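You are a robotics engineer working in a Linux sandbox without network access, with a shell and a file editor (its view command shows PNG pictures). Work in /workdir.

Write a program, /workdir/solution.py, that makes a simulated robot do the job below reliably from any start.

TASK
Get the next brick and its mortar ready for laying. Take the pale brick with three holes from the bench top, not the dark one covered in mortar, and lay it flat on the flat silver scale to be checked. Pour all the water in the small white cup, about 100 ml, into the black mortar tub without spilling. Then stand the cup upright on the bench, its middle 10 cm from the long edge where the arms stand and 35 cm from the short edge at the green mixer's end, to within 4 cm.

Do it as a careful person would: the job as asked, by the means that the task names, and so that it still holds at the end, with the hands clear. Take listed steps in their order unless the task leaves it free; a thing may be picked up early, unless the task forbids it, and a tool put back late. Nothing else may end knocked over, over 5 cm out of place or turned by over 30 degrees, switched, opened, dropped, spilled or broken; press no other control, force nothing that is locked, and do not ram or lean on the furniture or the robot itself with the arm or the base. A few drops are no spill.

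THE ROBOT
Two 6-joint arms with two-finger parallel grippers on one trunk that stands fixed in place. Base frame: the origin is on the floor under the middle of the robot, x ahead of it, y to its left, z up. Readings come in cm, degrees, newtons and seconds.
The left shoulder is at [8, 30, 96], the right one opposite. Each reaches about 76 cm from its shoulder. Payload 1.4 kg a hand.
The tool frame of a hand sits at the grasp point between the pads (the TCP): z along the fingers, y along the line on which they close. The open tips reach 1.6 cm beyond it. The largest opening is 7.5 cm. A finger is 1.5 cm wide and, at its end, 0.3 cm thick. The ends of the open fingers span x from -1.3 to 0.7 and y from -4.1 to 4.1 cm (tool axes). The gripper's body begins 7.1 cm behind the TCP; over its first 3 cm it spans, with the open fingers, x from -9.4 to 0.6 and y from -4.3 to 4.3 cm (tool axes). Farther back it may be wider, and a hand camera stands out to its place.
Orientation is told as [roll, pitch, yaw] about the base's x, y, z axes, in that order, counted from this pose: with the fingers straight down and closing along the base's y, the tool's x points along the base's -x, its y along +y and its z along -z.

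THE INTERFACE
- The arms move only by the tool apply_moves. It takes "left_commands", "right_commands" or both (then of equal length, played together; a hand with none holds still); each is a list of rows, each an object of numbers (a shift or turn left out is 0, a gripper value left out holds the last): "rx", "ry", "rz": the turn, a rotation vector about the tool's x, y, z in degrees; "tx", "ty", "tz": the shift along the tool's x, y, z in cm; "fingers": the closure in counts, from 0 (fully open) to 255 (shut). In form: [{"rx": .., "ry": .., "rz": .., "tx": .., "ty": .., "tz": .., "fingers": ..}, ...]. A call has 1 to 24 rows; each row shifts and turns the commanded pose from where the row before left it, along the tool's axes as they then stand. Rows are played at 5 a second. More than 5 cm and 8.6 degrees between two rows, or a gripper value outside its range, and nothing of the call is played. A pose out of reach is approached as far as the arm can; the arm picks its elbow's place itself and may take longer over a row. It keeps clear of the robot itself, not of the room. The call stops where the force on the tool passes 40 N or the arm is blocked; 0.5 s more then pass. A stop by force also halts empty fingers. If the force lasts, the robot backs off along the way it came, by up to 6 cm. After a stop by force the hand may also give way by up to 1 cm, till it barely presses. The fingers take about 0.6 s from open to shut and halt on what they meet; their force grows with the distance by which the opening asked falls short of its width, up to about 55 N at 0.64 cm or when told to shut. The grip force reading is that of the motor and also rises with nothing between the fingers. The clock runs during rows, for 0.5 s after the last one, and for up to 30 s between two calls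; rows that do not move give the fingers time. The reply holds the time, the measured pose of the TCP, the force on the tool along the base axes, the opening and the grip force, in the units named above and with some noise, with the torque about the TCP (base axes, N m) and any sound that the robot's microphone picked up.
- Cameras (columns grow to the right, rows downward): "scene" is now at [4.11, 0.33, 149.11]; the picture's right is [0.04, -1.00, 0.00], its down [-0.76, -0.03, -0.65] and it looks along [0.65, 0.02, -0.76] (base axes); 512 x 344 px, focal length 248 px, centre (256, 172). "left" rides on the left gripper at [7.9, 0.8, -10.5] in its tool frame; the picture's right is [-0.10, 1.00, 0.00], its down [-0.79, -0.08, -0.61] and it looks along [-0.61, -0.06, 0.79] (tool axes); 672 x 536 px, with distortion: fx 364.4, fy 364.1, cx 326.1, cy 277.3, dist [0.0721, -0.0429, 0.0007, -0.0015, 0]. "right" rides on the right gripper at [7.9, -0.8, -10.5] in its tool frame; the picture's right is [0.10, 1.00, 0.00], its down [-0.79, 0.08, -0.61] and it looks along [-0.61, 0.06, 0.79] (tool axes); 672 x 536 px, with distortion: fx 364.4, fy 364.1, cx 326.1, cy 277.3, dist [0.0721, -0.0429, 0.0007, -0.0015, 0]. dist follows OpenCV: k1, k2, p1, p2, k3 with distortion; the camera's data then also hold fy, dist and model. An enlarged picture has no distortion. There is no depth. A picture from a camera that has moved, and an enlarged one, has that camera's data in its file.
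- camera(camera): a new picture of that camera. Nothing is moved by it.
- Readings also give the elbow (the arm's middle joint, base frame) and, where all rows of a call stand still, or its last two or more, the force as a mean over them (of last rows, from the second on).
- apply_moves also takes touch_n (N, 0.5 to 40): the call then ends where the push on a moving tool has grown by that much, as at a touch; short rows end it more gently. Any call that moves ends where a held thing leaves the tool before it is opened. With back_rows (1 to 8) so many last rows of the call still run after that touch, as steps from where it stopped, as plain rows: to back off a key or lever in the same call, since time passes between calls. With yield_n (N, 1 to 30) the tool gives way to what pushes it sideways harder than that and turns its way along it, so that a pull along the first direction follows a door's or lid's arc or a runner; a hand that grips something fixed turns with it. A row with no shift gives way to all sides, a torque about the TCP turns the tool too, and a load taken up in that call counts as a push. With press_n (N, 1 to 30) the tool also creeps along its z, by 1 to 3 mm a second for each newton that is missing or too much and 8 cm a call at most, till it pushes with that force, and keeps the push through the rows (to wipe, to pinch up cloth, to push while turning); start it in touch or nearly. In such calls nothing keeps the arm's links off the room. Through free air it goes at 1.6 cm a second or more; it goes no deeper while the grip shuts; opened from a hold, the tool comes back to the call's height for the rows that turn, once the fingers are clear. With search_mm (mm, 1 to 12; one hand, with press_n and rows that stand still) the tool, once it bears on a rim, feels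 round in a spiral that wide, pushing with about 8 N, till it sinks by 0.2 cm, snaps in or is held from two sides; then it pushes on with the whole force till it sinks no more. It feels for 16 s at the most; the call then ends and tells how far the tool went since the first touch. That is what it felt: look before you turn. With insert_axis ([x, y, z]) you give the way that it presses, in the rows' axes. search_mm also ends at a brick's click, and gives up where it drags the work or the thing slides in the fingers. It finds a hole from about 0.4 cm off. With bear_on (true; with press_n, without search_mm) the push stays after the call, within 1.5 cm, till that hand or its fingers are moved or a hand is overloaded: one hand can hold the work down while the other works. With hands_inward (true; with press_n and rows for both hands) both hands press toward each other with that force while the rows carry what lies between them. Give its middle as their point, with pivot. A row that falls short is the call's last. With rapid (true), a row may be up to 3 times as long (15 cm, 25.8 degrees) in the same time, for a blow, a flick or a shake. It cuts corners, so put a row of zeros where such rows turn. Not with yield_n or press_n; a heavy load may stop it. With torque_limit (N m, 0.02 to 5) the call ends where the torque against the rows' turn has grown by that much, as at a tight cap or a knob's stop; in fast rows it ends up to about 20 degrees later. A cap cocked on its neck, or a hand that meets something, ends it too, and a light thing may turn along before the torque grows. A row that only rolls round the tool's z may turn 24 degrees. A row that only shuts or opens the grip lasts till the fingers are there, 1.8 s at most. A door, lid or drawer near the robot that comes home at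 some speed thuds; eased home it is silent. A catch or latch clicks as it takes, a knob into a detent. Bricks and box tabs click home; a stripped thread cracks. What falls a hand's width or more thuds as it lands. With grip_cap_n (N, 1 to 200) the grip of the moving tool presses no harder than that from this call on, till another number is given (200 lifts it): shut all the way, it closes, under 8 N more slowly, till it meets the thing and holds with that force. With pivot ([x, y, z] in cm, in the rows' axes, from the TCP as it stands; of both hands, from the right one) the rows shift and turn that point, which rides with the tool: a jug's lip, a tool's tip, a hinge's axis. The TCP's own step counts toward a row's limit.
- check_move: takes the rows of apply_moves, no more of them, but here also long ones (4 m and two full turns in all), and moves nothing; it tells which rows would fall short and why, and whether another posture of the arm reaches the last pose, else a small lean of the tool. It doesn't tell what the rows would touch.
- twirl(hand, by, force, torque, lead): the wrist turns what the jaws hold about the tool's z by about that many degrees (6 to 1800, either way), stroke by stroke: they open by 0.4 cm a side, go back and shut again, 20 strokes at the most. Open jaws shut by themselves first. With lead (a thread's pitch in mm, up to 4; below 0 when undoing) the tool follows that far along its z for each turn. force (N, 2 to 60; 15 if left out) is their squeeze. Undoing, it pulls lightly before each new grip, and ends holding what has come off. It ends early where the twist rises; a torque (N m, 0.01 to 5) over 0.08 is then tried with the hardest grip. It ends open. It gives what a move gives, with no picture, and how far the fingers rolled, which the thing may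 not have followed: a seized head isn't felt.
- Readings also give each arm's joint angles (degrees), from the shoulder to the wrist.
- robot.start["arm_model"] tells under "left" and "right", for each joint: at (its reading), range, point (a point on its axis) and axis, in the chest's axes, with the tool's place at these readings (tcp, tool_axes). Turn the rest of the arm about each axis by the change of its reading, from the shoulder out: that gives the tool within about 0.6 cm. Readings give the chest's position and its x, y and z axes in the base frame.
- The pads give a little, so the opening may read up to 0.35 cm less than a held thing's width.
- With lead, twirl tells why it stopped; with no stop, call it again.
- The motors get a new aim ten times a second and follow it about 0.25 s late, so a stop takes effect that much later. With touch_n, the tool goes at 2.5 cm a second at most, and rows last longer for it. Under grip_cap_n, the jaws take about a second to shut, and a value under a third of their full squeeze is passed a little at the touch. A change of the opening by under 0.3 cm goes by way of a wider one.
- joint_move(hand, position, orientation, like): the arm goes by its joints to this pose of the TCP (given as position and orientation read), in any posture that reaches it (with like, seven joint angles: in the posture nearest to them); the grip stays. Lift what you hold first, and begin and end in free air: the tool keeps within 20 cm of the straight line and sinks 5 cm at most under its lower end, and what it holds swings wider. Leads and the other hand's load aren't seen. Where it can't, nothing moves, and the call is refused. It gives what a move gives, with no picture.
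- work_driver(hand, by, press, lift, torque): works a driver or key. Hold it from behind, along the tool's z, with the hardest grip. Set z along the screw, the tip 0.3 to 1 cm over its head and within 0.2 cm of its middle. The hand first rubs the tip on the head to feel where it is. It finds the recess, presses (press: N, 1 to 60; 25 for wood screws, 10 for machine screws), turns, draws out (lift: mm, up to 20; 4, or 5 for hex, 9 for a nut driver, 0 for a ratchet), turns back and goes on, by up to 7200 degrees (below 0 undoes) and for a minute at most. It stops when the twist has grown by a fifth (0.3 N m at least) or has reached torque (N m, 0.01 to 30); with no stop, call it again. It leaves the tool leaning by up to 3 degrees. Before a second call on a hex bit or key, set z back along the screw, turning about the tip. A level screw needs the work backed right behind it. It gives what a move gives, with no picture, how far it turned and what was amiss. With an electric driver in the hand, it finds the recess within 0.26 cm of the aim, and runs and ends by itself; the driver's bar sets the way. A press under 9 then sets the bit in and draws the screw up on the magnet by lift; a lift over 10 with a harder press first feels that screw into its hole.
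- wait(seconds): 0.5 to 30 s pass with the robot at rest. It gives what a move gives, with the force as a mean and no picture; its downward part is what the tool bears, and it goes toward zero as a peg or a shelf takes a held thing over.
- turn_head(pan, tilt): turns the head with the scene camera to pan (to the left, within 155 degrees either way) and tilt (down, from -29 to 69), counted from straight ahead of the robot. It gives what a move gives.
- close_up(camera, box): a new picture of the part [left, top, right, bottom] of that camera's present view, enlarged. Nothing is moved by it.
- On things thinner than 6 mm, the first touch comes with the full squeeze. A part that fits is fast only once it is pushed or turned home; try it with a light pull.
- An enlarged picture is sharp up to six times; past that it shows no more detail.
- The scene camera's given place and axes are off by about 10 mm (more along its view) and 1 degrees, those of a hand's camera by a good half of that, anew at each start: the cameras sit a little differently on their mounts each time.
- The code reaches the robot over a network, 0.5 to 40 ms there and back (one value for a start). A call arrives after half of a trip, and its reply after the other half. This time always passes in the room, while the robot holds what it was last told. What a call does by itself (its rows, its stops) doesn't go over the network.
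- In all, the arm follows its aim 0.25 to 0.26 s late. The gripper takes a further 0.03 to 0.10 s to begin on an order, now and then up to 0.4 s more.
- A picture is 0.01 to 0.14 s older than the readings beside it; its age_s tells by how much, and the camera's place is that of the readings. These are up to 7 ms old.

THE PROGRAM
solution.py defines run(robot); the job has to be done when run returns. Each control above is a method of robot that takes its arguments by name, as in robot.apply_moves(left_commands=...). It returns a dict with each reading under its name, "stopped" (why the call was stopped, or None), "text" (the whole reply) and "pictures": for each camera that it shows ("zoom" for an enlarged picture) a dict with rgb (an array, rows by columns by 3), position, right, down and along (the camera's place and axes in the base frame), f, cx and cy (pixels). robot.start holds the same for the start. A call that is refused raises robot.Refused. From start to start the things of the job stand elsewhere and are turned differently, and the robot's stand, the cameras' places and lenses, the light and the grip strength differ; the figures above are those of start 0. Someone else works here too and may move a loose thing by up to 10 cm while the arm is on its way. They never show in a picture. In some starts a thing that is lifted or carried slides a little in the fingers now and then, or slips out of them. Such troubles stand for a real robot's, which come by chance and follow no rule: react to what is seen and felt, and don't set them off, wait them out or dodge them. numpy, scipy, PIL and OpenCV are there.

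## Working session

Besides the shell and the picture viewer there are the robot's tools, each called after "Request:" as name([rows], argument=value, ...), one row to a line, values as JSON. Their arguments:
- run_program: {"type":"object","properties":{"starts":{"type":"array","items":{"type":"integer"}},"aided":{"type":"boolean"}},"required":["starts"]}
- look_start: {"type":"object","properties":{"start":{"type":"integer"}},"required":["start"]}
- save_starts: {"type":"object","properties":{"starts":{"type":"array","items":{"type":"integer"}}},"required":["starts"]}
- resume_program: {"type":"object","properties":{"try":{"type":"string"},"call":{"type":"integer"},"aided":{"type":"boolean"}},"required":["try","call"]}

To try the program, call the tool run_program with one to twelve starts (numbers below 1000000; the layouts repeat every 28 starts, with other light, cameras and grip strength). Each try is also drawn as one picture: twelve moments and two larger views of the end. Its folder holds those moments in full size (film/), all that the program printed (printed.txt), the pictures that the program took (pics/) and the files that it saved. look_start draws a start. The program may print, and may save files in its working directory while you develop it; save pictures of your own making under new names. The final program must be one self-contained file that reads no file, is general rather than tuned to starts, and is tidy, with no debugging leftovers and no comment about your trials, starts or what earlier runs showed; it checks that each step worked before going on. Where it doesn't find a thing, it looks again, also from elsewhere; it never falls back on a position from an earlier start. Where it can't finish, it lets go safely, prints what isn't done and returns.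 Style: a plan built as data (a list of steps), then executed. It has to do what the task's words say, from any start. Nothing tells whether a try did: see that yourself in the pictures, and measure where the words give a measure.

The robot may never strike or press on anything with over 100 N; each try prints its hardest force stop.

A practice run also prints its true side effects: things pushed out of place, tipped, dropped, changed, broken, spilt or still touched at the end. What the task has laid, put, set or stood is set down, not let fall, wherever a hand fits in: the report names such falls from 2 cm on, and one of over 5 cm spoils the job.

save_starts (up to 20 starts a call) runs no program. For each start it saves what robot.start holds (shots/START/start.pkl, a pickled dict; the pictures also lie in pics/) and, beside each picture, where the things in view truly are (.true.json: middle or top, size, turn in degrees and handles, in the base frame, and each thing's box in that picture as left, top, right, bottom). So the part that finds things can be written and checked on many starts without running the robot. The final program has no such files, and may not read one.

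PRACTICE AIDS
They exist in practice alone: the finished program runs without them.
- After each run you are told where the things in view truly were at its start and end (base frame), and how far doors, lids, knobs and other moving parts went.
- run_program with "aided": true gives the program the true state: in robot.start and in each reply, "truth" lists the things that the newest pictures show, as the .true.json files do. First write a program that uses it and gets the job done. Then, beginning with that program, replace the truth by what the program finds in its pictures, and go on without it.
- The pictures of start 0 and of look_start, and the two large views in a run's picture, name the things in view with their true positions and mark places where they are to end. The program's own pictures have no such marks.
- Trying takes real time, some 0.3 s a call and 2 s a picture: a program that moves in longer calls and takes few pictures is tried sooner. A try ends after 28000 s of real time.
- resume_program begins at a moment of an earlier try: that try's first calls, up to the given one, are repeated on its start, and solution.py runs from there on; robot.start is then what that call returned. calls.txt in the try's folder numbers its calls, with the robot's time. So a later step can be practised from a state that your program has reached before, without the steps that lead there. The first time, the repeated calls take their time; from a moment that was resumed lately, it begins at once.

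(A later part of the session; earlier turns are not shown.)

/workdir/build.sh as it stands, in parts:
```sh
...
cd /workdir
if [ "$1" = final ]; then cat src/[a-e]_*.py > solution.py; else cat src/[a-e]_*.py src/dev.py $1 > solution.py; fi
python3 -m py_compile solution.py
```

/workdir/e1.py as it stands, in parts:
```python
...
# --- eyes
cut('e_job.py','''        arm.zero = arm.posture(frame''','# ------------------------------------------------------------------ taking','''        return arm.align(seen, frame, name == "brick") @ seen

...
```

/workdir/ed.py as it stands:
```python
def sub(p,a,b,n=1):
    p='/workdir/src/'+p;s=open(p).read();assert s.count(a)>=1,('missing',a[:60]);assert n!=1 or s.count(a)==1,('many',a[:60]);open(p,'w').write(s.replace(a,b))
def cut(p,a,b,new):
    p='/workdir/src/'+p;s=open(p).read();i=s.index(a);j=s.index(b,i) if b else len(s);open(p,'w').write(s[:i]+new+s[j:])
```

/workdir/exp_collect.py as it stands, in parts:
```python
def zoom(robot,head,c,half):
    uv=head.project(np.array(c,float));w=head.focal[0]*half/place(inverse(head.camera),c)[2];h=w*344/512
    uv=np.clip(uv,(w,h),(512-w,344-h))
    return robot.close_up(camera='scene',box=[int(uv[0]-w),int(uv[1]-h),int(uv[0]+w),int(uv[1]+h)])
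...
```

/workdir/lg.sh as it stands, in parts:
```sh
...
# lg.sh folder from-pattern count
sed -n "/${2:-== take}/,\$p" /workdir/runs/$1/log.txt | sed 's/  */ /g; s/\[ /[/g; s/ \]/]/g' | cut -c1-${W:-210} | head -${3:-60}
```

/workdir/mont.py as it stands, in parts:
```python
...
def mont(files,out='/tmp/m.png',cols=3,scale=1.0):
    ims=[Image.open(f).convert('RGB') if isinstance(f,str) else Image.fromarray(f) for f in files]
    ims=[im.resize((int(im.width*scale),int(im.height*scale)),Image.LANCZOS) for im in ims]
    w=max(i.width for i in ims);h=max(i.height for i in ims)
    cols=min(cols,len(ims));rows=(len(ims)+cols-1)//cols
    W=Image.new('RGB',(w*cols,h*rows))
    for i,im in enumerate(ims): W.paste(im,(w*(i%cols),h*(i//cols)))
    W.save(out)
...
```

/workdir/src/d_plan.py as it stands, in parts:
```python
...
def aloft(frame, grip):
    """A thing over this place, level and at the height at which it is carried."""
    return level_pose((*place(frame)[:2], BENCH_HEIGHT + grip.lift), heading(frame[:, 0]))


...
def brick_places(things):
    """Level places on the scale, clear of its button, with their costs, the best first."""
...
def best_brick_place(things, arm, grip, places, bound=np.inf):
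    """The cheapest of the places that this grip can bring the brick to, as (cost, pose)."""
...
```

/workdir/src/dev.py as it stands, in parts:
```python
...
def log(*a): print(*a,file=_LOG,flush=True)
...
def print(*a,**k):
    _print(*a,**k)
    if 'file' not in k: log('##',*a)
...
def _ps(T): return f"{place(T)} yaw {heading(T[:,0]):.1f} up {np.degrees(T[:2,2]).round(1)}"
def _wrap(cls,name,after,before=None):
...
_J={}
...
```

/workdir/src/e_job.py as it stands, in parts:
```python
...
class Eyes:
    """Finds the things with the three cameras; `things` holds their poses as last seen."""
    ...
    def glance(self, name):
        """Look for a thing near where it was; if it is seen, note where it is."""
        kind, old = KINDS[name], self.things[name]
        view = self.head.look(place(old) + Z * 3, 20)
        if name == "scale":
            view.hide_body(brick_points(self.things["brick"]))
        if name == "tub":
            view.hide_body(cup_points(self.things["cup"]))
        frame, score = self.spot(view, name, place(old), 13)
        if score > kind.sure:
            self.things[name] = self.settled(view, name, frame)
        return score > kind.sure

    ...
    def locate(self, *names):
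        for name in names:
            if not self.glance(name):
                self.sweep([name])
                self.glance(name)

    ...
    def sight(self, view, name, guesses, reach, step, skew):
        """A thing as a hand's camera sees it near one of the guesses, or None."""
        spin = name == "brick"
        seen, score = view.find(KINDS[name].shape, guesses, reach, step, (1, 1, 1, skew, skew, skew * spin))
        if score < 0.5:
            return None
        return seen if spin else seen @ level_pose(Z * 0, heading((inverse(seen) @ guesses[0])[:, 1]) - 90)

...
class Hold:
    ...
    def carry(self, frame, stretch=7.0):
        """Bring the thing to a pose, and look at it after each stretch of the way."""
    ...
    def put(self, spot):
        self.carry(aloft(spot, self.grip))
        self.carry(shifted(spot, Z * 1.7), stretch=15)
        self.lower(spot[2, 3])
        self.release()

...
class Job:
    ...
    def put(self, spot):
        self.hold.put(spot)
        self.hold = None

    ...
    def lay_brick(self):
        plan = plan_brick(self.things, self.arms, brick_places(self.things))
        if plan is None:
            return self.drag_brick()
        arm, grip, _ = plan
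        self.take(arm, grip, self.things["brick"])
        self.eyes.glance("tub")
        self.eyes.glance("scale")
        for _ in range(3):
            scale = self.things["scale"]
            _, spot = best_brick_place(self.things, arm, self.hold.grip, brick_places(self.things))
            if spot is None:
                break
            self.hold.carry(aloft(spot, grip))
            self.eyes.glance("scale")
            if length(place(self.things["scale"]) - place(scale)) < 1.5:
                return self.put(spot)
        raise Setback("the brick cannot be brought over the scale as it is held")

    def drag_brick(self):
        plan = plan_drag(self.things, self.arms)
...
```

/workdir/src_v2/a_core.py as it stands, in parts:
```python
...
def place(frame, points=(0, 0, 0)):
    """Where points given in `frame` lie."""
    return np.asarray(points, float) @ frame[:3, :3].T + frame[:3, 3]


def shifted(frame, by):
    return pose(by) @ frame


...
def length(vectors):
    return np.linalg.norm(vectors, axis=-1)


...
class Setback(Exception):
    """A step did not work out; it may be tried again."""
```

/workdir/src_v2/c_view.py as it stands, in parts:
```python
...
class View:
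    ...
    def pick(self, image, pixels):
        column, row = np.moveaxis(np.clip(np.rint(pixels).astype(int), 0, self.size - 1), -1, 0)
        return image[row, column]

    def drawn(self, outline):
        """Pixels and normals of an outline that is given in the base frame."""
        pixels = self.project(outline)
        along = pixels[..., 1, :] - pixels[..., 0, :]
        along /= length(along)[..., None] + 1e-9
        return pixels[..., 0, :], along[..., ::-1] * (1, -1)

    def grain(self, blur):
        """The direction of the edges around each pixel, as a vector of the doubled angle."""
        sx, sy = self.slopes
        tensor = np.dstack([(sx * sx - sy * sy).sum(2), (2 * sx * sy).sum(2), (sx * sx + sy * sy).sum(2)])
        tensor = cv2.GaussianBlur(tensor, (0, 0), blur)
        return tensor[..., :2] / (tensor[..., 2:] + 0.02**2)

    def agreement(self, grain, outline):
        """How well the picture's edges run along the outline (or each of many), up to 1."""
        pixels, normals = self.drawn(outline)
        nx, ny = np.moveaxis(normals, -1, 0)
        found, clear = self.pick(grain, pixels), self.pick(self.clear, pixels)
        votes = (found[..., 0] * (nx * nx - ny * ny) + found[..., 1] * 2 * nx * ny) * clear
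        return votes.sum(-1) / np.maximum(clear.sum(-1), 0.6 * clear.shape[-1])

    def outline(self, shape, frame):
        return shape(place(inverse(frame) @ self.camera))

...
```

```bash
cd /workdir && for s in 85 89; do echo ---- $s; grep -n '!!' runs/029_start$s/log.txt | head -2; n=$(grep -n '!!' runs/029_start$s/log.txt | head -1 | cut -d: -f1); sed -n "$((n-16)),$((n+22))p" runs/029_start$s/log.txt | sed 's/  */ /g; s/\[ /[/g; s/ \]/]/g' | cut -c1-200; done
```

```text
---- 85
61:!! the right arm stopped: stopped in row 14 (right hand): the held thing left the tool; the commanded pose is now the measured one
 mv r 56.9 p [50.15 -43.05 100.95] dq [-0.1 -0.2 -0.6 0.2 -0.3 -0.2] F [5.2, -1.8, 3.7] gap 7.51 lee 10 
 find h brick 0.74 [52.28 -45.83 88.39] yaw 99.8 up [-2. 2.2]
 zero [-0.41 1.09 -1.25 1.99 1.92 1.15] [-0.23 0.24 -0.32]
 mv r 60.6 p [50.56 -42.71 95.8] dq [-0.3 0.9 -0.7 0.7 0.6 0.3] F [4.8, -1.4, 0.9] gap 4.28 lee 24 
 find h brick 0.72 [51.8 -45.11 88.01] yaw 101.0 up [-0.9 0.5]
 track [2.5 0.66 7.83] lean 27.4 roll 0.7 [-0.27 0.73 -0.44 1.18 1.6 1.17]
 mv r 63.0 p [50.94 -42.51 94.37] dq [-0.2 1. -0.7 0.4 0.3 0.] F [4.9, -3.0, 1.2] gap 4.28 lee 28 
 mv r 64.5 p [50.97 -42.51 93.43] dq [-0.1 0.5 -0.2 -0. 0.1 -0.2] F [1.5, -1.6, 0.8] gap 4.28 lee 30 
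 mv r 65.9 p [51.04 -42.52 93.36] dq [-0.1 -0.3 -0.2 0. 0. -0.2] F [1.0, -0.6, 1.9] gap 4.28 lee 31 
 find h brick 0.67 [51.87 -45.1 87.88] yaw 101.0 up [-1.2 0.8]
 track [2.59 0.22 5.53] lean 28.4 roll -0.5 [-0.18 0.46 -0.11 0.91 1.23 0.99]
 mv r 68.5 p [50.97 -42.49 93.39] dq [-0.2 -0.2 -0.3 0.3 0.2 -0.2] F [-0.7, -0.3, 0.4] gap 2.2 lee 31 
 TRUE brick [51.9, -45.1, 90.8] yaw 101.0 tilt 0 z [88.0, 93.7] est [51.8 -45.17 88.37] yaw 100.8 up [-1.7 1.2]
 SLID brick [2.68 0.25 5.51] lean 28.4 roll -0.3 t 68.5 at [51.84 -45.17 87.94] [58]
 jump r 73.6 p [54.26 -43.56 103.47] dq [0.1 0. 0.1 -0.1 0. 0.] F [-3.6, 1.6, -2.5] gap 0.0 lee 25 
 mv r 73.6 p [54.26 -43.56 103.47] dq [0.1 0. 0.1 -0.1 0. 0.] F [-3.6, 1.6, -2.5] gap 0.0 lee 25 
!! the right arm stopped: stopped in row 14 (right hand): the held thing left the tool; the commanded pose is now the measured one
## lay the pale brick flat on the scale: the right arm stopped: stopped in row 14 (right hand): the held thing left the tool; the commanded pose is now the measured one
== release False [56.23 -46.57 98.5] yaw 100.9 up [-12.7 4.8]
 mv r 75.3 p [54.25 -43.61 103.48] dq [-0. -0. 0.2 -0.2 0.1 0.1] F [-0.5, 0.4, -0.5] gap 4.24 lee 25 
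 mv r 77.3 p [46.42 -41.5 103.17] dq [-0.3 0.5 -0.1 0.2 0.6 0.4] F [3.5, -2.1, 1.0] gap 4.24 lee 33 
 mv r 80.0 p [22.22 -60.32 103.82] dq [0.2 0.8 -0.4 -0.3 -0.1 0.1] F [1.7, -0.8, 0.8] gap 7.45 lee 16 
 jump r 80.8 p [22.19 -59.96 103.6] dq [0.2 0.2 0.1 -0.8 -0.3 -0.2] F [1.0, -0.8, -0.5] gap 7.45 lee 15 
 find H brick 0.84 [50.92 -45.06 87.97] yaw 101.7 up [0. 0.]
 find H scale 0.96 [51.08 -18.35 87.89] yaw 0.1 up [0. 0.]
== take brick right w2.1 [2.65 0.23 5.1] lean 26.0 roll 0.0 [50.9 -45.03 88.] yaw 101.7 up [0. 0.]
 mv r 85.7 p [49.23 -42.9 100.82] dq [-0.3 -0.5 0.3 -0.2 -0.1 -0.1] F [-5.0, 2.3, -4.0] gap 7.45 lee 8 
 find h brick 0.74 [50.81 -45.15 87.93] yaw 101.1 up [-0.7 1.2]
 zero [-0.43 1. -1.09 1.66 2.01 1.25] [-0.15 0.22 -0.29]
 mv r 88.9 p [49.66 -42.48 95.83] dq [-0.1 0.9 -0.7 0.7 0.1 0.2] F [9.2, -4.4, 2.2] gap 4.26 lee 21 
 find h brick 0.71 [50.84 -45.01 88.1] yaw 101.1 up [-0.9 0.8]
 track [2.59 0.56 7.79] lean 25.0 roll 0.7 [-0.35 0.86 -0.53 1.13 1.91 1.27]
 mv r 91.1 p [49.87 -42.39 94.31] dq [-0.1 1. -0.7 0.7 0.2 0.2] F [4.6, -3.2, 1.5] gap 4.26 lee 26 
 mv r 92.6 p [49.9 -42.42 93.51] dq [-0.3 0.7 -0.6 0.8 0.3 0.1] F [3.9, -1.9, 0.2] gap 4.26 lee 28 
 mv r 94.0 p [50.17 -42.39 93.28] dq [-0.3 0.1 -0.6 0.5 0.4 0.1] F [0.7, 0.0, 0.8] gap 4.26 lee 29 
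 find h brick 0.67 [50.85 -44.93 87.85] yaw 101.0 up [-1.2 0.8]
 track [2.53 0.09 5.47] lean 26.6 roll -0.4 [-0.21 0.65 -0.35 0.99 1.49 1.22]
 mv r 96.6 p [50.15 -42.3 93.3] dq [-0.2 0.1 -0.5 0.5 0.3 0.1] F [1.7, -1.2, 1.8] gap 2.17 lee 29 
 TRUE brick [50.9, -45.0, 90.8] yaw 102.0 tilt 0 z [88.0, 93.7] est [51.04 -44.99 88.3] yaw 101.2 up [-1.8 1.5]
---- 89
64:!! the right arm stopped: stopped in row 12 (right hand): the held thing left the tool; the commanded pose is now the measured one
 mv r 52.7 p [39.36 -34.24 101.07] dq [-0.3 -0.1 -0.8 -0.1 -0.1 -0.4] F [-2.8, -0.8, -0.2] gap 7.51 lee 14 
 find h brick 0.84 [38.82 -31.73 87.4] yaw 100.6 up [3.2 1.9]
 zero [-0.9 -2.2 1.61 -1.85 1.75 -1.11] [-0.05 0.07 0.57]
 mv r 56.6 p [39.51 -34.01 96.79] dq [-0.3 -0.4 -0.5 0.5 0.3 -0.3] F [-3.2, -0.3, -0.6] gap 4.34 lee 21 
 find h brick 0.77 [39.49 -31.35 88.05] yaw 99.5 up [0.6 0.3]
 track [-2.66 0.51 8.72] lean 24.4 roll 0.4 [-0.67 -1.59 0.86 -1.13 1.61 -1.19]
 mv r 58.8 p [39.67 -33.8 94.66] dq [-0.1 -0.6 -0.5 0.5 0. -0.6] F [0.6, -1.2, 2.3] gap 4.34 lee 26 
 mv r 60.4 p [39.65 -33.91 93.44] dq [-0. -0.9 -0.2 0.3 -0.1 -0.5] F [-0.4, -0.4, 2.0] gap 4.34 lee 29 
 mv r 61.7 p [39.8 -33.92 92.83] dq [-0. -0.6 -0.2 0.2 -0.1 -0.2] F [-1.2, 0.4, 2.1] gap 4.34 lee 29 
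 find h brick 0.73 [39.59 -31.32 88.04] yaw 99.5 up [1. -0.]
 track [-2.58 0.3 4.79] lean 23.7 roll -0.4 [-0.31 -1.45 0.55 -0.57 1.14 -1.18]
 mv r 64.3 p [39.74 -33.82 92.86] dq [0.1 -0.6 -0.2 0.1 -0.3 -0.3] F [0.8, 0.2, 2.3] gap 2.18 lee 29 
 TRUE brick [39.5, -31.4, 90.8] yaw -81.0 tilt 0 z [88.0, 93.7] est [39.39 -31.25 87.72] yaw 99.9 up [1.7 1.]
 SLID brick [-2.63 0.31 4.8] lean 23.8 roll -0.5 t 64.3 at [39.47 -31.21 88.04] [69]
 jump r 69.3 p [42.58 -33.3 101.36] dq [0. 0. -0. 0. -0. -0.] F [0.1, -1.2, 0.2] gap 0.0 lee 26 
 mv r 69.3 p [42.58 -33.3 101.36] dq [0. 0. -0. 0. -0. -0.] F [0.1, -1.2, 0.2] gap 0.0 lee 26 
!! the right arm stopped: stopped in row 12 (right hand): the held thing left the tool; the commanded pose is now the measured one
## lay the pale brick flat on the scale: the right arm stopped: stopped in row 12 (right hand): the held thing left the tool; the commanded pose is now the measured one
== release False [43.27 -30.57 96.66] yaw 100.5 up [-10.5 -1.1]
 mv r 71.1 p [42.58 -33.3 101.36] dq [0. 0. -0. 0. -0. -0.] F [0.3, 0.2, -1.4] gap 4.21 lee 26 
 mv r 72.8 p [42.46 -33.31 101.4] dq [-0. 0.4 0.7 -0.3 -0. 0.2] F [0.2, -1.0, -2.9] gap 4.21 lee 25 
 mv r 75.8 p [21.98 -59.91 103.55] dq [0.1 0. 0.9 -0.5 -0.1 -0.3] F [1.9, -0.6, -0.8] gap 7.5 lee 15 
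 jump r 76.5 p [22.13 -59.73 103.98] dq [0.3 0.7 0.3 0. -0.5 0.2] F [0.2, 0.3, -2.5] gap 7.5 lee 15 
 find H brick 0.89 [38.68 -31.21 88.08] yaw 100.0 up [0. 0.]
 find H scale 0.95 [46.93 -8.5 87.84] yaw 177.1 up [0. 0.]
== take brick right w2.1 [-2.65 0.26 5.1] lean 24.0 roll 0.0 [38.72 -31.25 88.] yaw 100.0 up [0. 0.]
 mv r 82.1 p [38.53 -34.22 100.98] dq [-0.4 -0.4 -0.3 -0.2 -0. -0.1] F [-3.3, 0.1, -0.3] gap 7.5 lee 14 
 find h brick 0.82 [38.54 -31.14 87.97] yaw 100.6 up [1.1 0.1]
 zero [-0.72 -2.01 1.28 -1.54 1.51 -1.27] [-0.02 0.12 0.56]
 mv r 85.2 p [38.79 -33.99 96.69] dq [-0.2 -0.6 -0.1 0.2 0.3 0.1] F [0.1, -0.7, 0.7] gap 4.31 lee 22 
 find h brick 0.77 [38.84 -31.27 88.04] yaw 100.0 up [0.6 0.2]
 track [-2.69 0.61 8.64] lean 24.5 roll 0.2 [-0.66 -1.6 0.76 -0.97 1.48 -1.09]
 mv r 87.5 p [39.07 -33.89 94.61] dq [-0.2 -0.8 0.1 -0.2 0.4 0.3] F [0.0, -1.8, 1.9] gap 4.31 lee 26 
 mv r 89.0 p [39.07 -33.82 93.48] dq [0. -0.6 -0.4 0.3 0.1 0.2] F [-0.2, -0.4, 1.5] gap 4.31 lee 28 
 mv r 90.3 p [39.12 -33.89 92.93] dq [0.1 -0.4 -0.5 0.5 -0.1 0.2] F [0.4, -0.9, 1.9] gap 4.31 lee 30 
 find h brick 0.72 [38.9 -31.28 88.06] yaw 100.1 up [1. 0.2]
 track [-2.61 0.33 4.87] lean 23.8 roll -0.2 [-0.5 -1.51 0.62 -0.6 1.28 -0.98]
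 mv r 93.2 p [39.08 -33.88 92.85] dq [0.1 -0.4 -0.4 0.1 -0.2 0.2] F [0.7, 0.3, 2.8] gap 2.15 lee 30 
 TRUE brick [38.8, -31.4, 90.8] yaw -80.0 tilt 0 z [88.0, 93.7] est [38.73 -31.29 87.73] yaw 100.5 up [1.4 0.7]
```

```bash
cd /workdir && grep -n 'tub\|==\|SLID' runs/029_start91/log.txt | sed 's/  */ /g; s/\[ /[/g; s/ \]/]/g' | cut -c1-200; cat runs/029_start91/printed.txt; ls runs/029_start91
```

```text
7: find H tub 0.90 [54.74 0.31 86.8] yaw 0.0 up [0. 0.]
11: find H tub 0.88 [54.43 1.23 86.71] yaw -0.0 up [0.3 0.1]
15: find H tub 0.91 [54.62 0.62 86.54] yaw -0.0 up [0.2 0.2]
19: find H tub 0.90 [55.43 -0.17 87.35] yaw 0.0 up [-0.1 0.6]
22: find H tub 0.91 [55.73 -0.48 87.13] yaw 0.0 up [-0.2 0.6]
27: find H tub 0.90 [56.06 1.32 88.09] yaw 0.0 up [0. 0.]
33:== take brick right w2.1 [2.65 0.14 5.1] lean 32.0 roll 0.0 [56.51 -50.17 88.] yaw 82.2 up [0. 0.]
55: find H tub 0.96 [56.07 1.33 88.1] yaw 0.0 up [0. 0.]
71: SLID brick [2.71 0.1 5.69] lean 30.2 roll -0.1 t 74.0 at [56.08 -25.99 92.85] [51]
74: SLID brick [2.71 0.02 6.1] lean 29.7 roll -0.4 t 76.3 at [55.91 -19.96 92.95] [51]
76:== put [56.02 -19.99 89.7] yaw 90.0 up [0. 0.]
89:== release True [56.55 -19.83 90.44] yaw 89.9 up [-0.6 -0.1]
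102: find H tub 0.96 [56.14 1.34 88.05] yaw 0.0 up [0. 0.]
103:== take cup left w6.1 [0. 0. 5.7] lean 60.0 roll 0.0 [41.29 1.43 88.] yaw -39.0 up [0. 0.]
125: SLID cup [0.28 -0. 5.6] lean 60.5 roll -0.5 t 119.7 at [41.37 1.43 87.96] 
134: find H tub 0.28 [60.5 4.45 88.33] yaw 0.0 up [0. 0.]
135:== way plan_pour Pour(yaw=np.float64(-49.73612873560122), toward=np.float64(-104.73612873560123), aside=array([-0.87, 0.5 , 0.]))
152: find H tub 0.96 [53.08 10.35 88.04] yaw 0.0 up [0. 0.]
155:== way plan_pour Pour(yaw=np.float64(-42.628132612231084), toward=np.float64(-97.62813261223108), aside=array([0., -0., -0.]))
164: find H tub 0.96 [53.09 10.36 88.04] yaw 0.0 up [0. 0.]
168: SLID cup [0.04 -0.01 5.53] lean 53.2 roll -0.1 t 153.7 at [54.76 20.89 102.11] 
187:== way plan_stand [46.31 21.19 88.] yaw -42.3 up [0. 0.]
188:== put [46.31 21.19 88.] yaw -42.3 up [0. 0.]
213:== release True [46.39 21.19 87.78] yaw -42.4 up [-1.9 0.1]
All done.
calls.txt
film
film.png
log.txt
pics
printed.txt
solution.py
```

View /workdir/runs/029_start91/film.png

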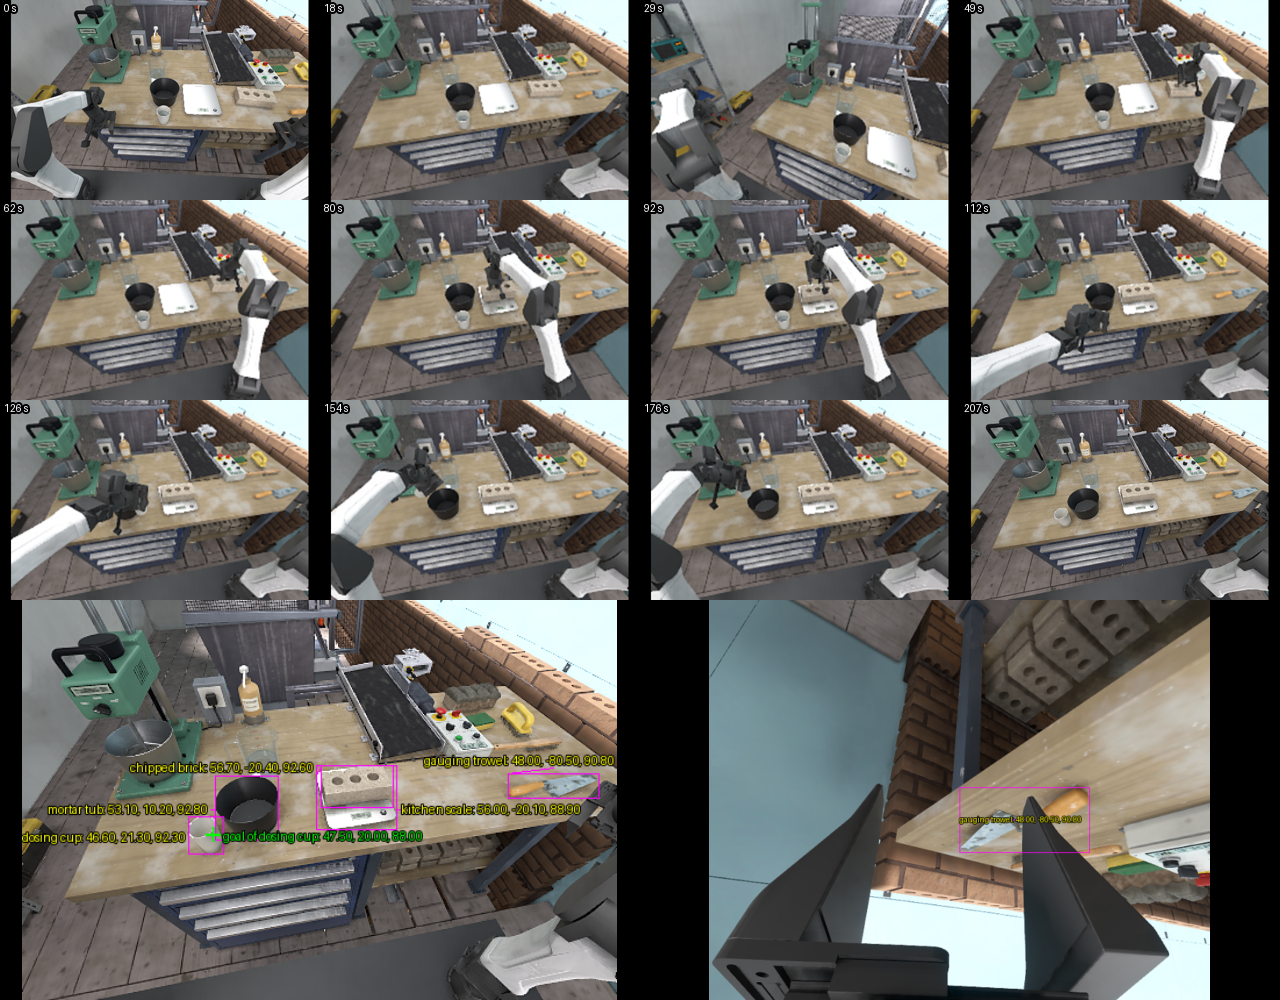

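```bash
cd /workdir && sed -n '100,215p' runs/029_start91/log.txt | sed 's/  */ /g; s/\[ /[/g; s/ \]/]/g' | grep -v "^ find h\|^ track" | cut -c1-150 | awk 'NR>14' | head -70; sed -n 38,46p runs/029_start85/calls.txt | cut -c1-200
```

```text
 SLID cup [0.28 -0. 5.6] lean 60.5 roll -0.5 t 119.7 at [41.37 1.43 87.96] 
 mv l 124.0 p [41.31 1.37 105.15] dq [-0.3 0.9 1.3 0.2 0.4 -0.3] F [-0.4, -0.6, -2.9] gap 6.01 lee 57 
 TRUE cup [41.0, 1.5, 103.8] yaw 94.0 tilt 3 z [99.4, 108.3] est [40.94 1.72 99.57] yaw -37.0 up [1.6 -1.9]
 held cup [0.28 -0. 5.59] lean 60.1 roll -0.5 t 124.0 at [40.97 1.69 99.57] 
 mv l 126.3 p [41.55 1.32 106.82] dq [-0. 1.2 0.6 1.3 -0.2 -0.2] F [-2.0, -0.4, -5.6] gap 6.01 lee 56 
 TRUE cup [41.2, 1.4, 105.5] yaw 94.0 tilt 3 z [101.1, 110.0] est [41.25 1.51 101.23] yaw -37.2 up [0.8 -0.2]
 held cup [0.27 -0. 5.59] lean 60.1 roll -0.4 t 126.3 at [41.25 1.5 101.23] 
 find H tub 0.28 [60.5 4.45 88.33] yaw 0.0 up [0. 0.]
== way plan_pour Pour(yaw=np.float64(-49.73612873560122), toward=np.float64(-104.73612873560123), aside=array([-0.87, 0.5 , 0.]))
 mv l 130.0 p [49.29 5.3 108.01] dq [-0.3 -0.2 1.1 0.6 0.7 0.4] F [-7.0, 3.1, -5.3] gap 6.01 lee 55 
 TRUE cup [49.1, 5.5, 106.8] yaw 89.0 tilt 3 z [102.4, 111.2] est [49.22 5.42 102.41] yaw -42.6 up [-1.4 0.6]
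 held cup [0.34 -0.03 5.51] lean 57.4 roll -0.8 t 130.0 at [49.41 5.34 102.5] 
 mv l 132.3 p [49.61 5.2 107.08] dq [-0. -0.3 1.1 0.3 0.3 0.3] F [-4.8, 0.8, -3.4] gap 6.01 lee 49 
 TRUE cup [49.4, 5.5, 105.8] yaw 88.0 tilt 3 z [101.4, 110.3] est [49.43 5.42 101.57] yaw -43.6 up [-0.3 0.3]
 held cup [0.36 -0.03 5.5] lean 57.1 roll -1.0 t 132.3 at [49.44 5.42 101.57] 
 mv l 135.3 p [57.38 8.9 107.] dq [-0.3 -0.3 1. 0.5 0.7 0.2] F [-10.7, 2.6, -6.3] gap 6.01 lee 27 
 TRUE cup [57.3, 9.4, 105.7] yaw 82.0 tilt 3 z [101.2, 110.1] est [57.17 9.22 101.5] yaw -49.7 up [-0. -0.3]
 held cup [0.31 -0.03 5.52] lean 58.3 roll -0.8 t 135.3 at [57.12 9.26 101.49] 
 mv l 138.7 p [57.17 9.14 106.73] dq [0.3 -0. 0.5 0.5 -0.5 0.6] F [-11.8, 5.5, -7.6] gap 6.01 lee 15 
 TRUE cup [57.2, 10.1, 105.5] yaw 82.0 tilt 26 z [100.2, 110.8] est [57.53 11.86 101.93] yaw -46.4 up [-5.6 -25.8]
 held cup [0.28 -0.02 5.55] lean 59.7 roll -1.2 t 138.7 at [57.48 11.97 101.96] 
 find H tub 0.96 [53.08 10.35 88.04] yaw 0.0 up [0. 0.]
 mv l 142.6 p [57.34 9.06 105.28] dq [-0.3 1.4 0.2 1.2 0.9 -0.6] F [2.1, -1.2, -1.0] gap 6.01 lee 34 
 TRUE cup [57.2, 9.4, 103.9] yaw 82.0 tilt 4 z [99.4, 108.4] est [56.97 9.43 99.75] yaw -49.7 up [2.1 -1.5]
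== way plan_pour Pour(yaw=np.float64(-42.628132612231084), toward=np.float64(-97.62813261223108), aside=array([0., -0., -0.]))
 mv l 145.4 p [54.32 17.83 107.29] dq [-0.1 1.4 -0.2 1.4 0.5 0.1] F [5.2, -1.6, 0.3] gap 6.01 lee 47 
 TRUE cup [54.3, 18.2, 106.0] yaw 89.0 tilt 4 z [101.5, 110.6] est [54.11 17.97 101.74] yaw -42.4 up [0.2 0.7]
 held cup [0.27 -0.02 5.55] lean 59.5 roll -1.4 t 145.4 at [54.14 17.96 101.74] 
 mv l 148.9 p [53.9 17.85 106.63] dq [0.2 -0.1 0.8 0.5 -0.5 0.7] F [-5.0, 0.9, -2.5] gap 6.01 lee 31 
 TRUE cup [53.9, 18.8, 105.6] yaw 89.0 tilt 25 z [100.4, 110.9] est [53.92 20.56 101.78] yaw -39.3 up [-2.1 -26.3]
 held cup [0.3 -0.02 5.54] lean 59.3 roll -1.2 t 148.9 at [53.9 20.56 101.79] 
 find H tub 0.96 [53.09 10.36 88.04] yaw 0.0 up [0. 0.]
 mv l 153.7 p [53.98 17.29 106.24] dq [0.1 0.2 0. 1. -0.6 0.4] F [-6.7, 4.0, -5.9] gap 6.01 lee 28 
 TRUE cup [54.3, 18.2, 105.2] yaw 90.0 tilt 40 z [99.5, 110.9] est [54.21 21.39 102.51] yaw -34.0 up [-4.5 -40.7]
 SLID cup [0.04 -0.01 5.53] lean 53.2 roll -0.1 t 153.7 at [54.76 20.89 102.11] 
 mv l 158.9 p [53.76 16.48 106.01] dq [0.1 -0.2 0.5 0.4 -1.2 0.4] F [-2.3, 2.9, -2.4] gap 6.03 lee 22 
 TRUE cup [54.0, 17.6, 105.2] yaw 96.0 tilt 63 z [100.0, 110.3] est [54.39 21.48 103.7] yaw -24.5 up [-6.8 -51.5]
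 held cup [0.11 0.01 5.51] lean 52.3 roll -0.5 t 158.9 at [54.42 21.45 103.72] 
 mv l 163.3 p [53.89 15.27 106.38] dq [0.2 -0.6 -0.2 0.1 -1. 0.] F [0.9, 1.3, 0.7] gap 5.99 lee 24 
 TRUE cup [54.2, 16.5, 105.8] yaw 131.0 tilt 83 z [101.7, 110.0] est [54.56 20.73 105.95] yaw -11.4 up [-7.9 -56.5]
 held cup [0.1 -0.01 5.52] lean 52.1 roll -0.2 t 163.3 at [54.58 20.73 105.93] 
 mv l 168.4 p [53.7 12.98 107.27] dq [0.1 0.3 -0.7 0.6 -0.4 0.3] F [4.1, -5.5, 1.1] gap 5.99 lee 9 
 TRUE cup [53.9, 14.2, 107.1] yaw -117.0 tilt 110 z [102.2, 112.0] est [54.31 18.05 109.37] yaw 6.8 up [-7.2 -52.8]
 held cup [0.12 0.02 5.46] lean 52.1 roll 1.1 t 168.4 at [54.2 18.05 109.24] 
 mv l 171.0 p [53.73 12.96 107.26] dq [0.1 0.3 -0.5 -0. -0.3 -0.1] F [1.2, -2.2, 0.9] gap 5.99 lee 9 
 TRUE cup [53.9, 14.1, 107.1] yaw -117.0 tilt 110 z [102.2, 112.1] est [54.24 18.03 109.24] yaw 6.7 up [-6.5 -53.2]
 mv l 176.0 p [54.35 17.79 106.45] dq [-0.3 1. -0.9 0.9 0.4 -0.5] F [3.0, 0.4, 1.5] gap 5.99 lee 33 
 TRUE cup [54.5, 18.0, 105.3] yaw 88.0 tilt 3 z [100.9, 109.7] est [54.18 17.93 100.99] yaw -43.0 up [0.7 -0.7]
 held cup [-0.01 0.05 5.51] lean 54.1 roll 0.7 t 176.0 at [54.15 17.97 100.95] 
== way plan_stand [46.31 21.19 88.] yaw -42.3 up [0. 0.]
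== put [46.31 21.19 88.] yaw -42.3 up [0. 0.]
 mv l 178.3 p [50.24 19.59 106.83] dq [-0.4 1. -0.9 0.9 0.7 0.2] F [4.9, -0.5, 1.4] gap 5.99 lee 39 
 TRUE cup [50.4, 19.7, 105.8] yaw 89.0 tilt 3 z [101.3, 110.2] est [50.2 19.52 101.33] yaw -42.1 up [0.3 0.3]
 held cup [0.05 0.04 5.49] lean 52.9 roll 1.1 t 178.3 at [50.22 19.48 101.34] 
 mv l 180.6 p [46.6 21.16 107.] dq [-0.3 1. -0.8 -0. 0.3 0.3] F [3.7, -0.9, 1.7] gap 5.99 lee 37 
 TRUE cup [46.8, 21.4, 106.0] yaw 89.0 tilt 2 z [101.7, 110.4] est [46.61 21.13 101.51] yaw -42.4 up [-0.8 0.3]
 held cup [0.07 0.03 5.48] lean 52.6 roll 1.0 t 180.6 at [46.62 21.13 101.51] 
 mv l 184.1 p [46.14 21.24 95.75] dq [-0.1 -0.2 -0.6 0.4 -0. 0.3] F [2.1, -0.4, 2.4] gap 5.99 lee 48 
 TRUE cup [46.4, 21.5, 94.8] yaw 89.0 tilt 2 z [90.4, 99.2] est [46.12 21.23 90.27] yaw -42.3 up [-0.5 0.3]
 held cup [0.07 0.06 5.48] lean 52.5 roll 0.6 t 184.1 at [46.13 21.24 90.27] 
 mv l 186.1 p [46.04 21.21 95.25] dq [-0.2 -0.4 -0.4 0.4 0. 0.4] F [-0.9, 0.0, 1.5] gap 5.99 lee 48 
 TRUE cup [46.3, 21.5, 94.3] yaw 89.0 tilt 2 z [89.9, 98.7] est [46.03 21.21 89.77] yaw -42.3 up [-0.8 0.1]
 mv l 187.4 p [46.03 21.24 94.81] dq [-0.1 -0.5 -0.4 0.6 -0. 0.3] F [-0.8, -0.1, 1.4] gap 5.99 lee 47 
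 TRUE cup [46.3, 21.5, 93.9] yaw 89.0 tilt 2 z [89.5, 98.3] est [46.02 21.24 89.33] yaw -42.3 up [-0.8 0.1]
 mv l 188.7 p [45.96 21.2 94.29] dq [-0.1 -0.6 -0.3 0.6 -0.1 0.3] F [-0.4, 0.2, 1.4] gap 5.99 lee 46 
 TRUE cup [46.2, 21.5, 93.4] yaw 89.0 tilt 2 z [89.0, 97.8] est [45.95 21.2 88.81] yaw -42.4 up [-0.8 0.1]
 mv l 190.1 p [46.02 21.2 93.84] dq [-0.1 -0.5 -0.5 0.7 -0.1 0.3] F [-0.1, 0.5, 2.4] gap 5.99 lee 45 
 TRUE cup [46.3, 21.5, 92.9] yaw 89.0 tilt 2 z [88.5, 97.3] est [46. 21.2 88.36] yaw -42.4 up [-0.8 0.1]
 mv l 191.4 p [46.11 21.21 93.28] dq [-0.1 -0.4 -0.4 0.3 -0. 0.3] F [0.1, 0.9, 2.1] gap 5.99 lee 44 
 TRUE cup [46.3, 21.5, 92.3] yaw 89.0 tilt 2 z [88.0, 96.7] est [46.11 21.21 87.8] yaw -42.4 up [-1. 0.1]
38 63.0 s apply_moves
39 64.5 s apply_moves
40 65.9 s apply_moves
41 65.9 s camera
42 68.5 s apply_moves
43 68.5 s camera
44 71.8 s apply_moves
45 72.9 s wait
46 73.6 s joint_move
```

```bash
cd /workdir && for d in runs/012_* runs/013_* runs/028_* runs/029_*; do echo -n "$d: "; awk '/== take brick/{f=1} /== put/{if(f){exit}} f&&/find H scale/{printf "%s ", $4}' $d/log.txt; echo -n " | tub: "; awk '/== take cup/{f=1} /plan_stand/{if(f){exit}} f&&/find [Hh] tub/{printf "%s%s ", $2,$4}' $d/log.txt; echo; done
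```

```text
runs/012_start0: 0.95 0.88  | tub: H0.83 H0.96 
runs/012_start10: 0.97 0.94  | tub: H0.72 H0.83 
runs/012_start2: 0.89 0.85  | tub: H0.79 H0.87 
runs/013_start56: 0.96 0.88  | tub: H0.86 H0.96 
runs/013_start57: 0.96 0.88  | tub: H0.95 H0.72 
runs/013_start59: 0.96 0.83  | tub: H0.92 H0.95 
runs/013_start60: 0.96 0.89  | tub: H0.94 H0.96 
runs/013_start61: 0.95 0.95 0.53  | tub: H0.87 H0.96 
runs/013_start62: 0.96 0.93  | tub: H0.94 H0.96 
runs/013_start63:  | tub: H0.70 H0.77 
runs/013_start64: 0.94 0.94 0.85  | tub: H0.63 H0.95 
runs/013_start65: 0.96 0.49  | tub: H0.92 H0.91 
runs/013_start67: 0.96 0.90  | tub: H0.83 H0.96 
runs/013_start68: 0.97 0.97 0.83  | tub: H0.96 H0.89 
runs/013_start69: 0.94 0.93  | tub: H0.44 H0.94 
runs/028_start58: 0.89 0.87  | tub: H0.80 H0.93 
runs/029_start66: 0.97 0.92  | tub: H0.72 H0.84 
runs/029_start84: 0.95 0.87  | tub: H0.86 H0.95 
runs/029_start85: 0.95 0.96 0.95 0.86  | tub: H0.94 H0.84 
runs/029_start89: 0.95 0.95 0.96 0.54  | tub: H0.70 H0.96 
runs/029_start91: 0.95 0.89  | tub: H0.28 H0.96 H0.96 
```

```bash
cd /workdir && for d in runs/013_start61 runs/013_start65 runs/029_start89; do awk '/== take brick/{f=1} /== put/{if(f){exit}} f&&/find H scale/{print}' $d/log.txt | tail -2; done; awk '/== take cup/{f=1} /plan_stand/{if(f){exit}} /find [Hh] tub/{print}' runs/013_start69/log.txt | tail -3; cat off.py | head -40; cat mont.py; ls runs/029_start89/pics | head -60 | tr '\n' ' '; grep -n close_up runs/029_start89/calls.txt | tr '\n' ';'; grep -n close_up runs/013_start65/calls.txt | tr '\n' ';'; grep -n close_up runs/013_start61/calls.txt | tr '\n' ';'
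```

```text
  find H scale 0.95 [47.05 -8.69 87.84] yaw 177.1 up [0. 0.]
  find H scale 0.53 [45.28 -8.57 87.93] yaw -3.0 up [0. 0.]
  find H scale 0.96 [ 50.54 -15.07  87.82] yaw 165.7 up [0. 0.]
  find H scale 0.49 [ 48.8  -14.67  87.85] yaw -14.9 up [0. 0.]
  find H scale 0.96 [46.92 -8.5  87.84] yaw 177.2 up [0. 0.]
  find H scale 0.54 [40.18 -6.23 88.78] yaw 90.1 up [0. 0.]
  find H tub 0.96 [59.93 -3.38 87.85] yaw 0.0 up [0. 0.]
  find H tub 0.44 [59.96 -3.4  87.85] yaw 0.0 up [0. 0.]
  find H tub 0.94 [59.96 -3.39 87.82] yaw 0.0 up [0. 0.]
import pickle,glob,types,time,sys,os
import numpy as np
from mont import mont
src=''.join(open(f).read() for f in sorted(glob.glob('/workdir/src/[a-z]_*.py')))
exec(src)
np.set_printoptions(precision=2,suppress=True,linewidth=220)
def datasets(pat='runs/*/data.pkl'):
    for f in sorted(glob.glob('/workdir/'+pat)):
        yield f.split('/')[-2],pickle.load(open(f,'rb'))
NAMES=dict(brick='chipped brick',scale='kitchen scale',cup='dosing cup',tub='mortar tub')
def tpose(tr,name):
    if name=='corner':
        t=[t for t in tr if t['name']=='bench front strip'][0];return level_pose(np.array(t['top'])+(-13,83,0))
    t=[t for t in tr if t['name']==NAMES[name]]
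    if not t: return None
    t=t[0];return level_pose([*t['centre'][:2],t['foot_top_z'][0]],t['yaw']+(90 if name=='scale' else 0))
def overlay(v,items,base=None):
    im=np.clip(v.rgb,0,255).astype(np.uint8).copy()
    im[v.clear==0]=im[v.clear==0]//2+np.array([0,0,60],np.uint8)
    for shape,T in items:
        for p in v.project(place(T,v.outline(shape,T)[:,0])):
            if np.abs(p).max()<3000: cv2.circle(im,tuple(int(round(x*16)) for x in p),16,(255,0,0),-1,cv2.LINE_AA,4)
    return im
import sys
from PIL import Image
def mont(files,out='/tmp/m.png',cols=3,scale=1.0):
    ims=[Image.open(f).convert('RGB') if isinstance(f,str) else Image.fromarray(f) for f in files]
    ims=[im.resize((int(im.width*scale),int(im.height*scale)),Image.LANCZOS) for im in ims]
    w=max(i.width for i in ims);h=max(i.height for i in ims)
    cols=min(cols,len(ims));rows=(len(ims)+cols-1)//cols
    W=Image.new('RGB',(w*cols,h*rows))
    for i,im in enumerate(ims): W.paste(im,(w*(i%cols),h*(i//cols)))
    W.save(out)
if __name__=='__main__':
    mont(sys.argv[3:],cols=int(sys.argv[1]),scale=float(sys.argv[2]))
000_left.json 000_left.png 000_right.json 000_right.png 000_scene.json 000_scene.png 010_zoom.json 010_zoom.png 011_zoom.json 011_zoom.png 014_zoom.json 014_zoom.png 017_zoom.json 017_zoom.png 019_zoom.json 019_zoom.png 022_zoom.json 022_zoom.png 023_zoom.json 023_zoom.png 025_zoom.json 025_zoom.png 026_zoom.json 026_zoom.png 028_zoom.json 028_zoom.png 029_zoom.json 029_zoom.png 030_zoom.json 030_zoom.png 031_zoom.json 031_zoom.png 034_right.json 034_right.png 039_zoom.json 039_zoom.png 040_zoom.json 040_zoom.png 043_right.json 043_right.png 045_right.json 045_right.png 050_right.json 050_right.png 053_right.json 053_right.png 063_zoom.json 063_zoom.png 064_zoom.json 064_zoom.png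 067_right.json 067_right.png 069_right.json 069_right.png 074_right.json 074_right.png 077_right.json 077_right.png 079_right.json 079_right.png 8:8 12.0 s close_up;9:9 15.8 s close_up;11:11 18.4 s close_up;13:13 21.1 s close_up;15:15 24.5 s close_up;17:17 27.0 s close_up;18:18 29.4 s close_up;20:20 31.5 s close_up;21:21 32.0 s close_up;22:22 33.0 s close_up;23:23 33.6 s close_up;24:24 34.0 s close_up;25:25 34.8 s close_up;31:31 47.1 s close_up;32:32 47.7 s close_up;50:50 76.5 s close_up;51:51 77.3 s close_up;66:66 98.4 s close_up;67:67 98.7 s close_up;76:76 108.4 s close_up;91:91 130.5 s close_up;92:92 131.5 s close_up;93:93 132.7 s close_up;94:94 133.1 s close_up;113:113 159.8 s close_up;120:120 170.7 s close_up;150:150 226.3 s close_up;151:151 226.7 s close_up;152:152 227.3 s close_up;8:8 11.8 s close_up;9:9 15.1 s close_up;10:10 17.7 s close_up;12:12 20.5 s close_up;14:14 22.9 s close_up;16:16 25.6 s close_up;18:18 28.4 s close_up;19:19 30.1 s close_up;21:21 32.1 s close_up;22:22 32.6 s close_up;23:23 33.4 s close_up;24:24 34.2 s close_up;25:25 34.6 s close_up;26:26 35.2 s close_up;41:41 56.8 s close_up;42:42 57.3 s close_up;51:51 68.0 s close_up;70:70 94.8 s close_up;71:71 95.5 s close_up;72:72 96.7 s close_up;73:73 97.1 s close_up;92:92 123.2 s close_up;101:101 135.5 s close_up;142:142 202.0 s close_up;143:143 202.2 s close_up;144:144 202.9 s close_up;8:8 12.4 s close_up;9:9 15.6 s close_up;11:11 19.4 s close_up;13:13 21.9 s close_up;15:15 24.8 s close_up;17:17 27.5 s close_up;18:18 28.9 s close_up;20:20 30.8 s close_up;21:21 31.2 s close_up;22:22 32.1 s close_up;23:23 32.8 s close_up;24:24 33.3 s close_up;25:25 33.9 s close_up;34:34 50.1 s close_up;35:35 50.8 s close_up;50:50 71.5 s close_up;51:51 72.0 s close_up;62:62 83.9 s close_up;81:81 110.5 s close_up;82:82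 111.3 s close_up;83:83 112.6 s close_up;84:84 113.0 s close_up;105:105 142.3 s close_up;112:112 152.7 s close_up;146:146 210.3 s close_up;147:147 210.8 s close_up;148:148 211.8 s close_up;
```

```bash
cd /workdir && python3 - <<'E'
import glob
from mont import mont
fs=[]
for d,k in (('029_start89',19),('013_start65',16),('013_start61',17)):
    z=sorted(glob.glob(f'runs/{d}/pics/*zoom.png'));fs.append(z[k])
    n=z[k].split('/')[-1][:3]
    r=[f for f in sorted(glob.glob(f'runs/{d}/pics/*right.png')) if f.split('/')[-1][:3]<n][-1];fs.append(r)
print(fs)
mont(fs[0::2]+fs[1::2],cols=3,scale=.62)
E
```

```text
['runs/029_start89/pics/094_zoom.png', 'runs/029_start89/pics/093_right.png', 'runs/013_start65/pics/062_zoom.png', 'runs/013_start65/pics/061_right.png', 'runs/013_start61/pics/075_zoom.png', 'runs/013_start61/pics/074_right.png']
```

View /tmp/m.png

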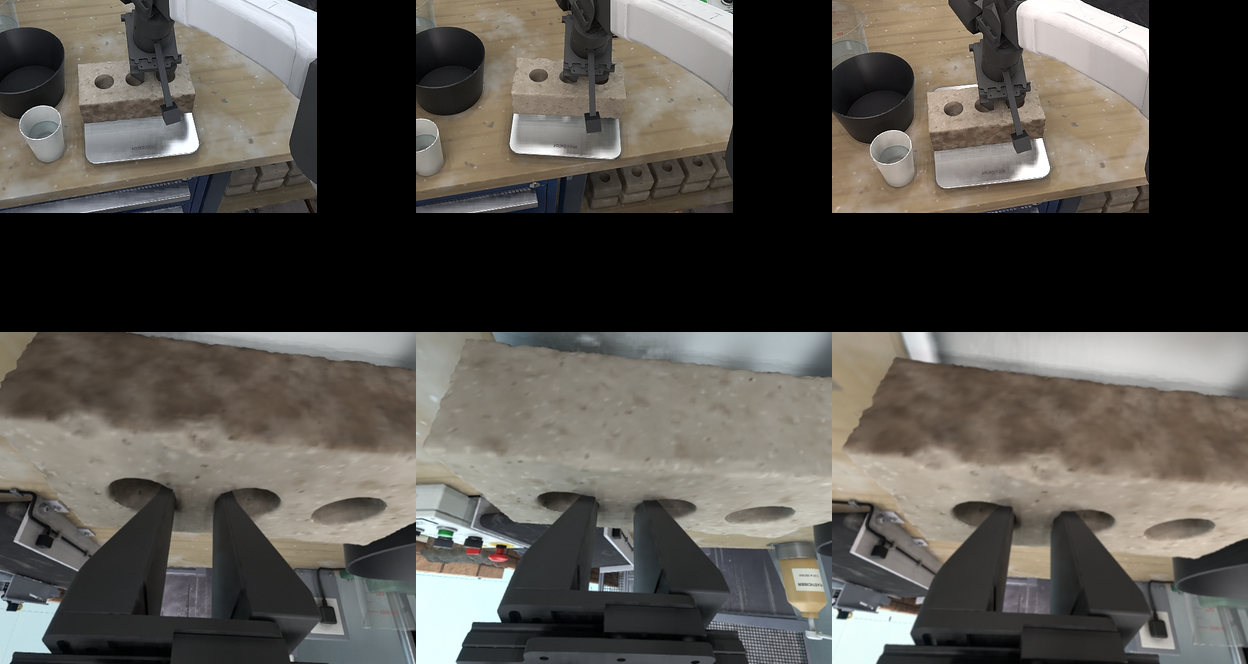

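```bash
cd /workdir && cp -r src src_v3 && python3 - <<'E'
from ed import *
sub('c_view.py','''    def agreement(self, grain, outline):
        """How well the picture's edges run along the outline (or each of many), up to 1."""
''','''    def agreement(self, grain, outline, least=0.6):
        """How well the picture's edges run along the outline (or each of many), up to 1.

        It counts against an outline if less than the share `least` of it is in sight.
        """
''')
sub('c_view.py','0.6 * clear.shape[-1])','least * clear.shape[-1])')
sub('e_job.py','''        """Look for a thing near where it was; if it is seen, note where it is."""
''','''        """Look for a thing where it was, then near there; if it is seen, note where it is."""
''')
sub('e_job.py','''        frame, score = self.spot(view, name, place(old), 13)
''','''        outline = place(old, view.outline(kind.shape, old))
        frame, score = old, view.agreement(view.grain(1.2), outline, least=0.15)
        if score < 0.8:
            frame, score = self.spot(view, name, place(old), 13)
''')
cut('e_job.py','''        self.eyes.glance("scale")
        for _ in range(3):''','''        raise Setback("the brick cannot be brought''','''        for _ in range(3):
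            self.eyes.locate("scale")
            scale = self.things["scale"]
            _, spot = best_brick_place(self.things, arm, self.hold.grip, brick_places(self.things))
            if spot is None:
                break
            self.hold.carry(aloft(spot, grip))
            if not self.eyes.glance("scale"):
                self.hold.carry(aloft(self.hold.origin, grip))
            elif length(place(self.things["scale"]) - place(scale)) < 1.5:
                return self.put(spot)
''')
s=open('src/dev.py').read()
s+='''_wrap(View,'agreement',lambda s,r,g,o,least=.6:log('  stays %.2f seen %.2f'%(r,s.pick(s.clear,s.drawn(o)[0]).mean())) if least<.5 else None)
_wrap(Eyes,'glance',lambda s,r,name:log('  glance',name,r,_ps(s.things[name])))
'''
open('src/dev.py','w').write(s)
E
cat > x_scale.py <<'E'

_once=[1]
_oldloc=Eyes.locate
def _loc(s,*names):
    _oldloc(s,*names)
    if names==('scale',) and _once:
        _once.pop();s.things['scale']=shifted(s.things['scale'],(1,-6,0));log('== FAKE scale')
    if names==('cup','tub') and not _J.get('c'):
        _J['c']=1;s.things['cup']=shifted(s.things['cup'],(-1,6,0));log('== FAKE cup')
Eyes.locate=_loc
E
./build.sh x_scale.py
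```

```text
(no output)
```

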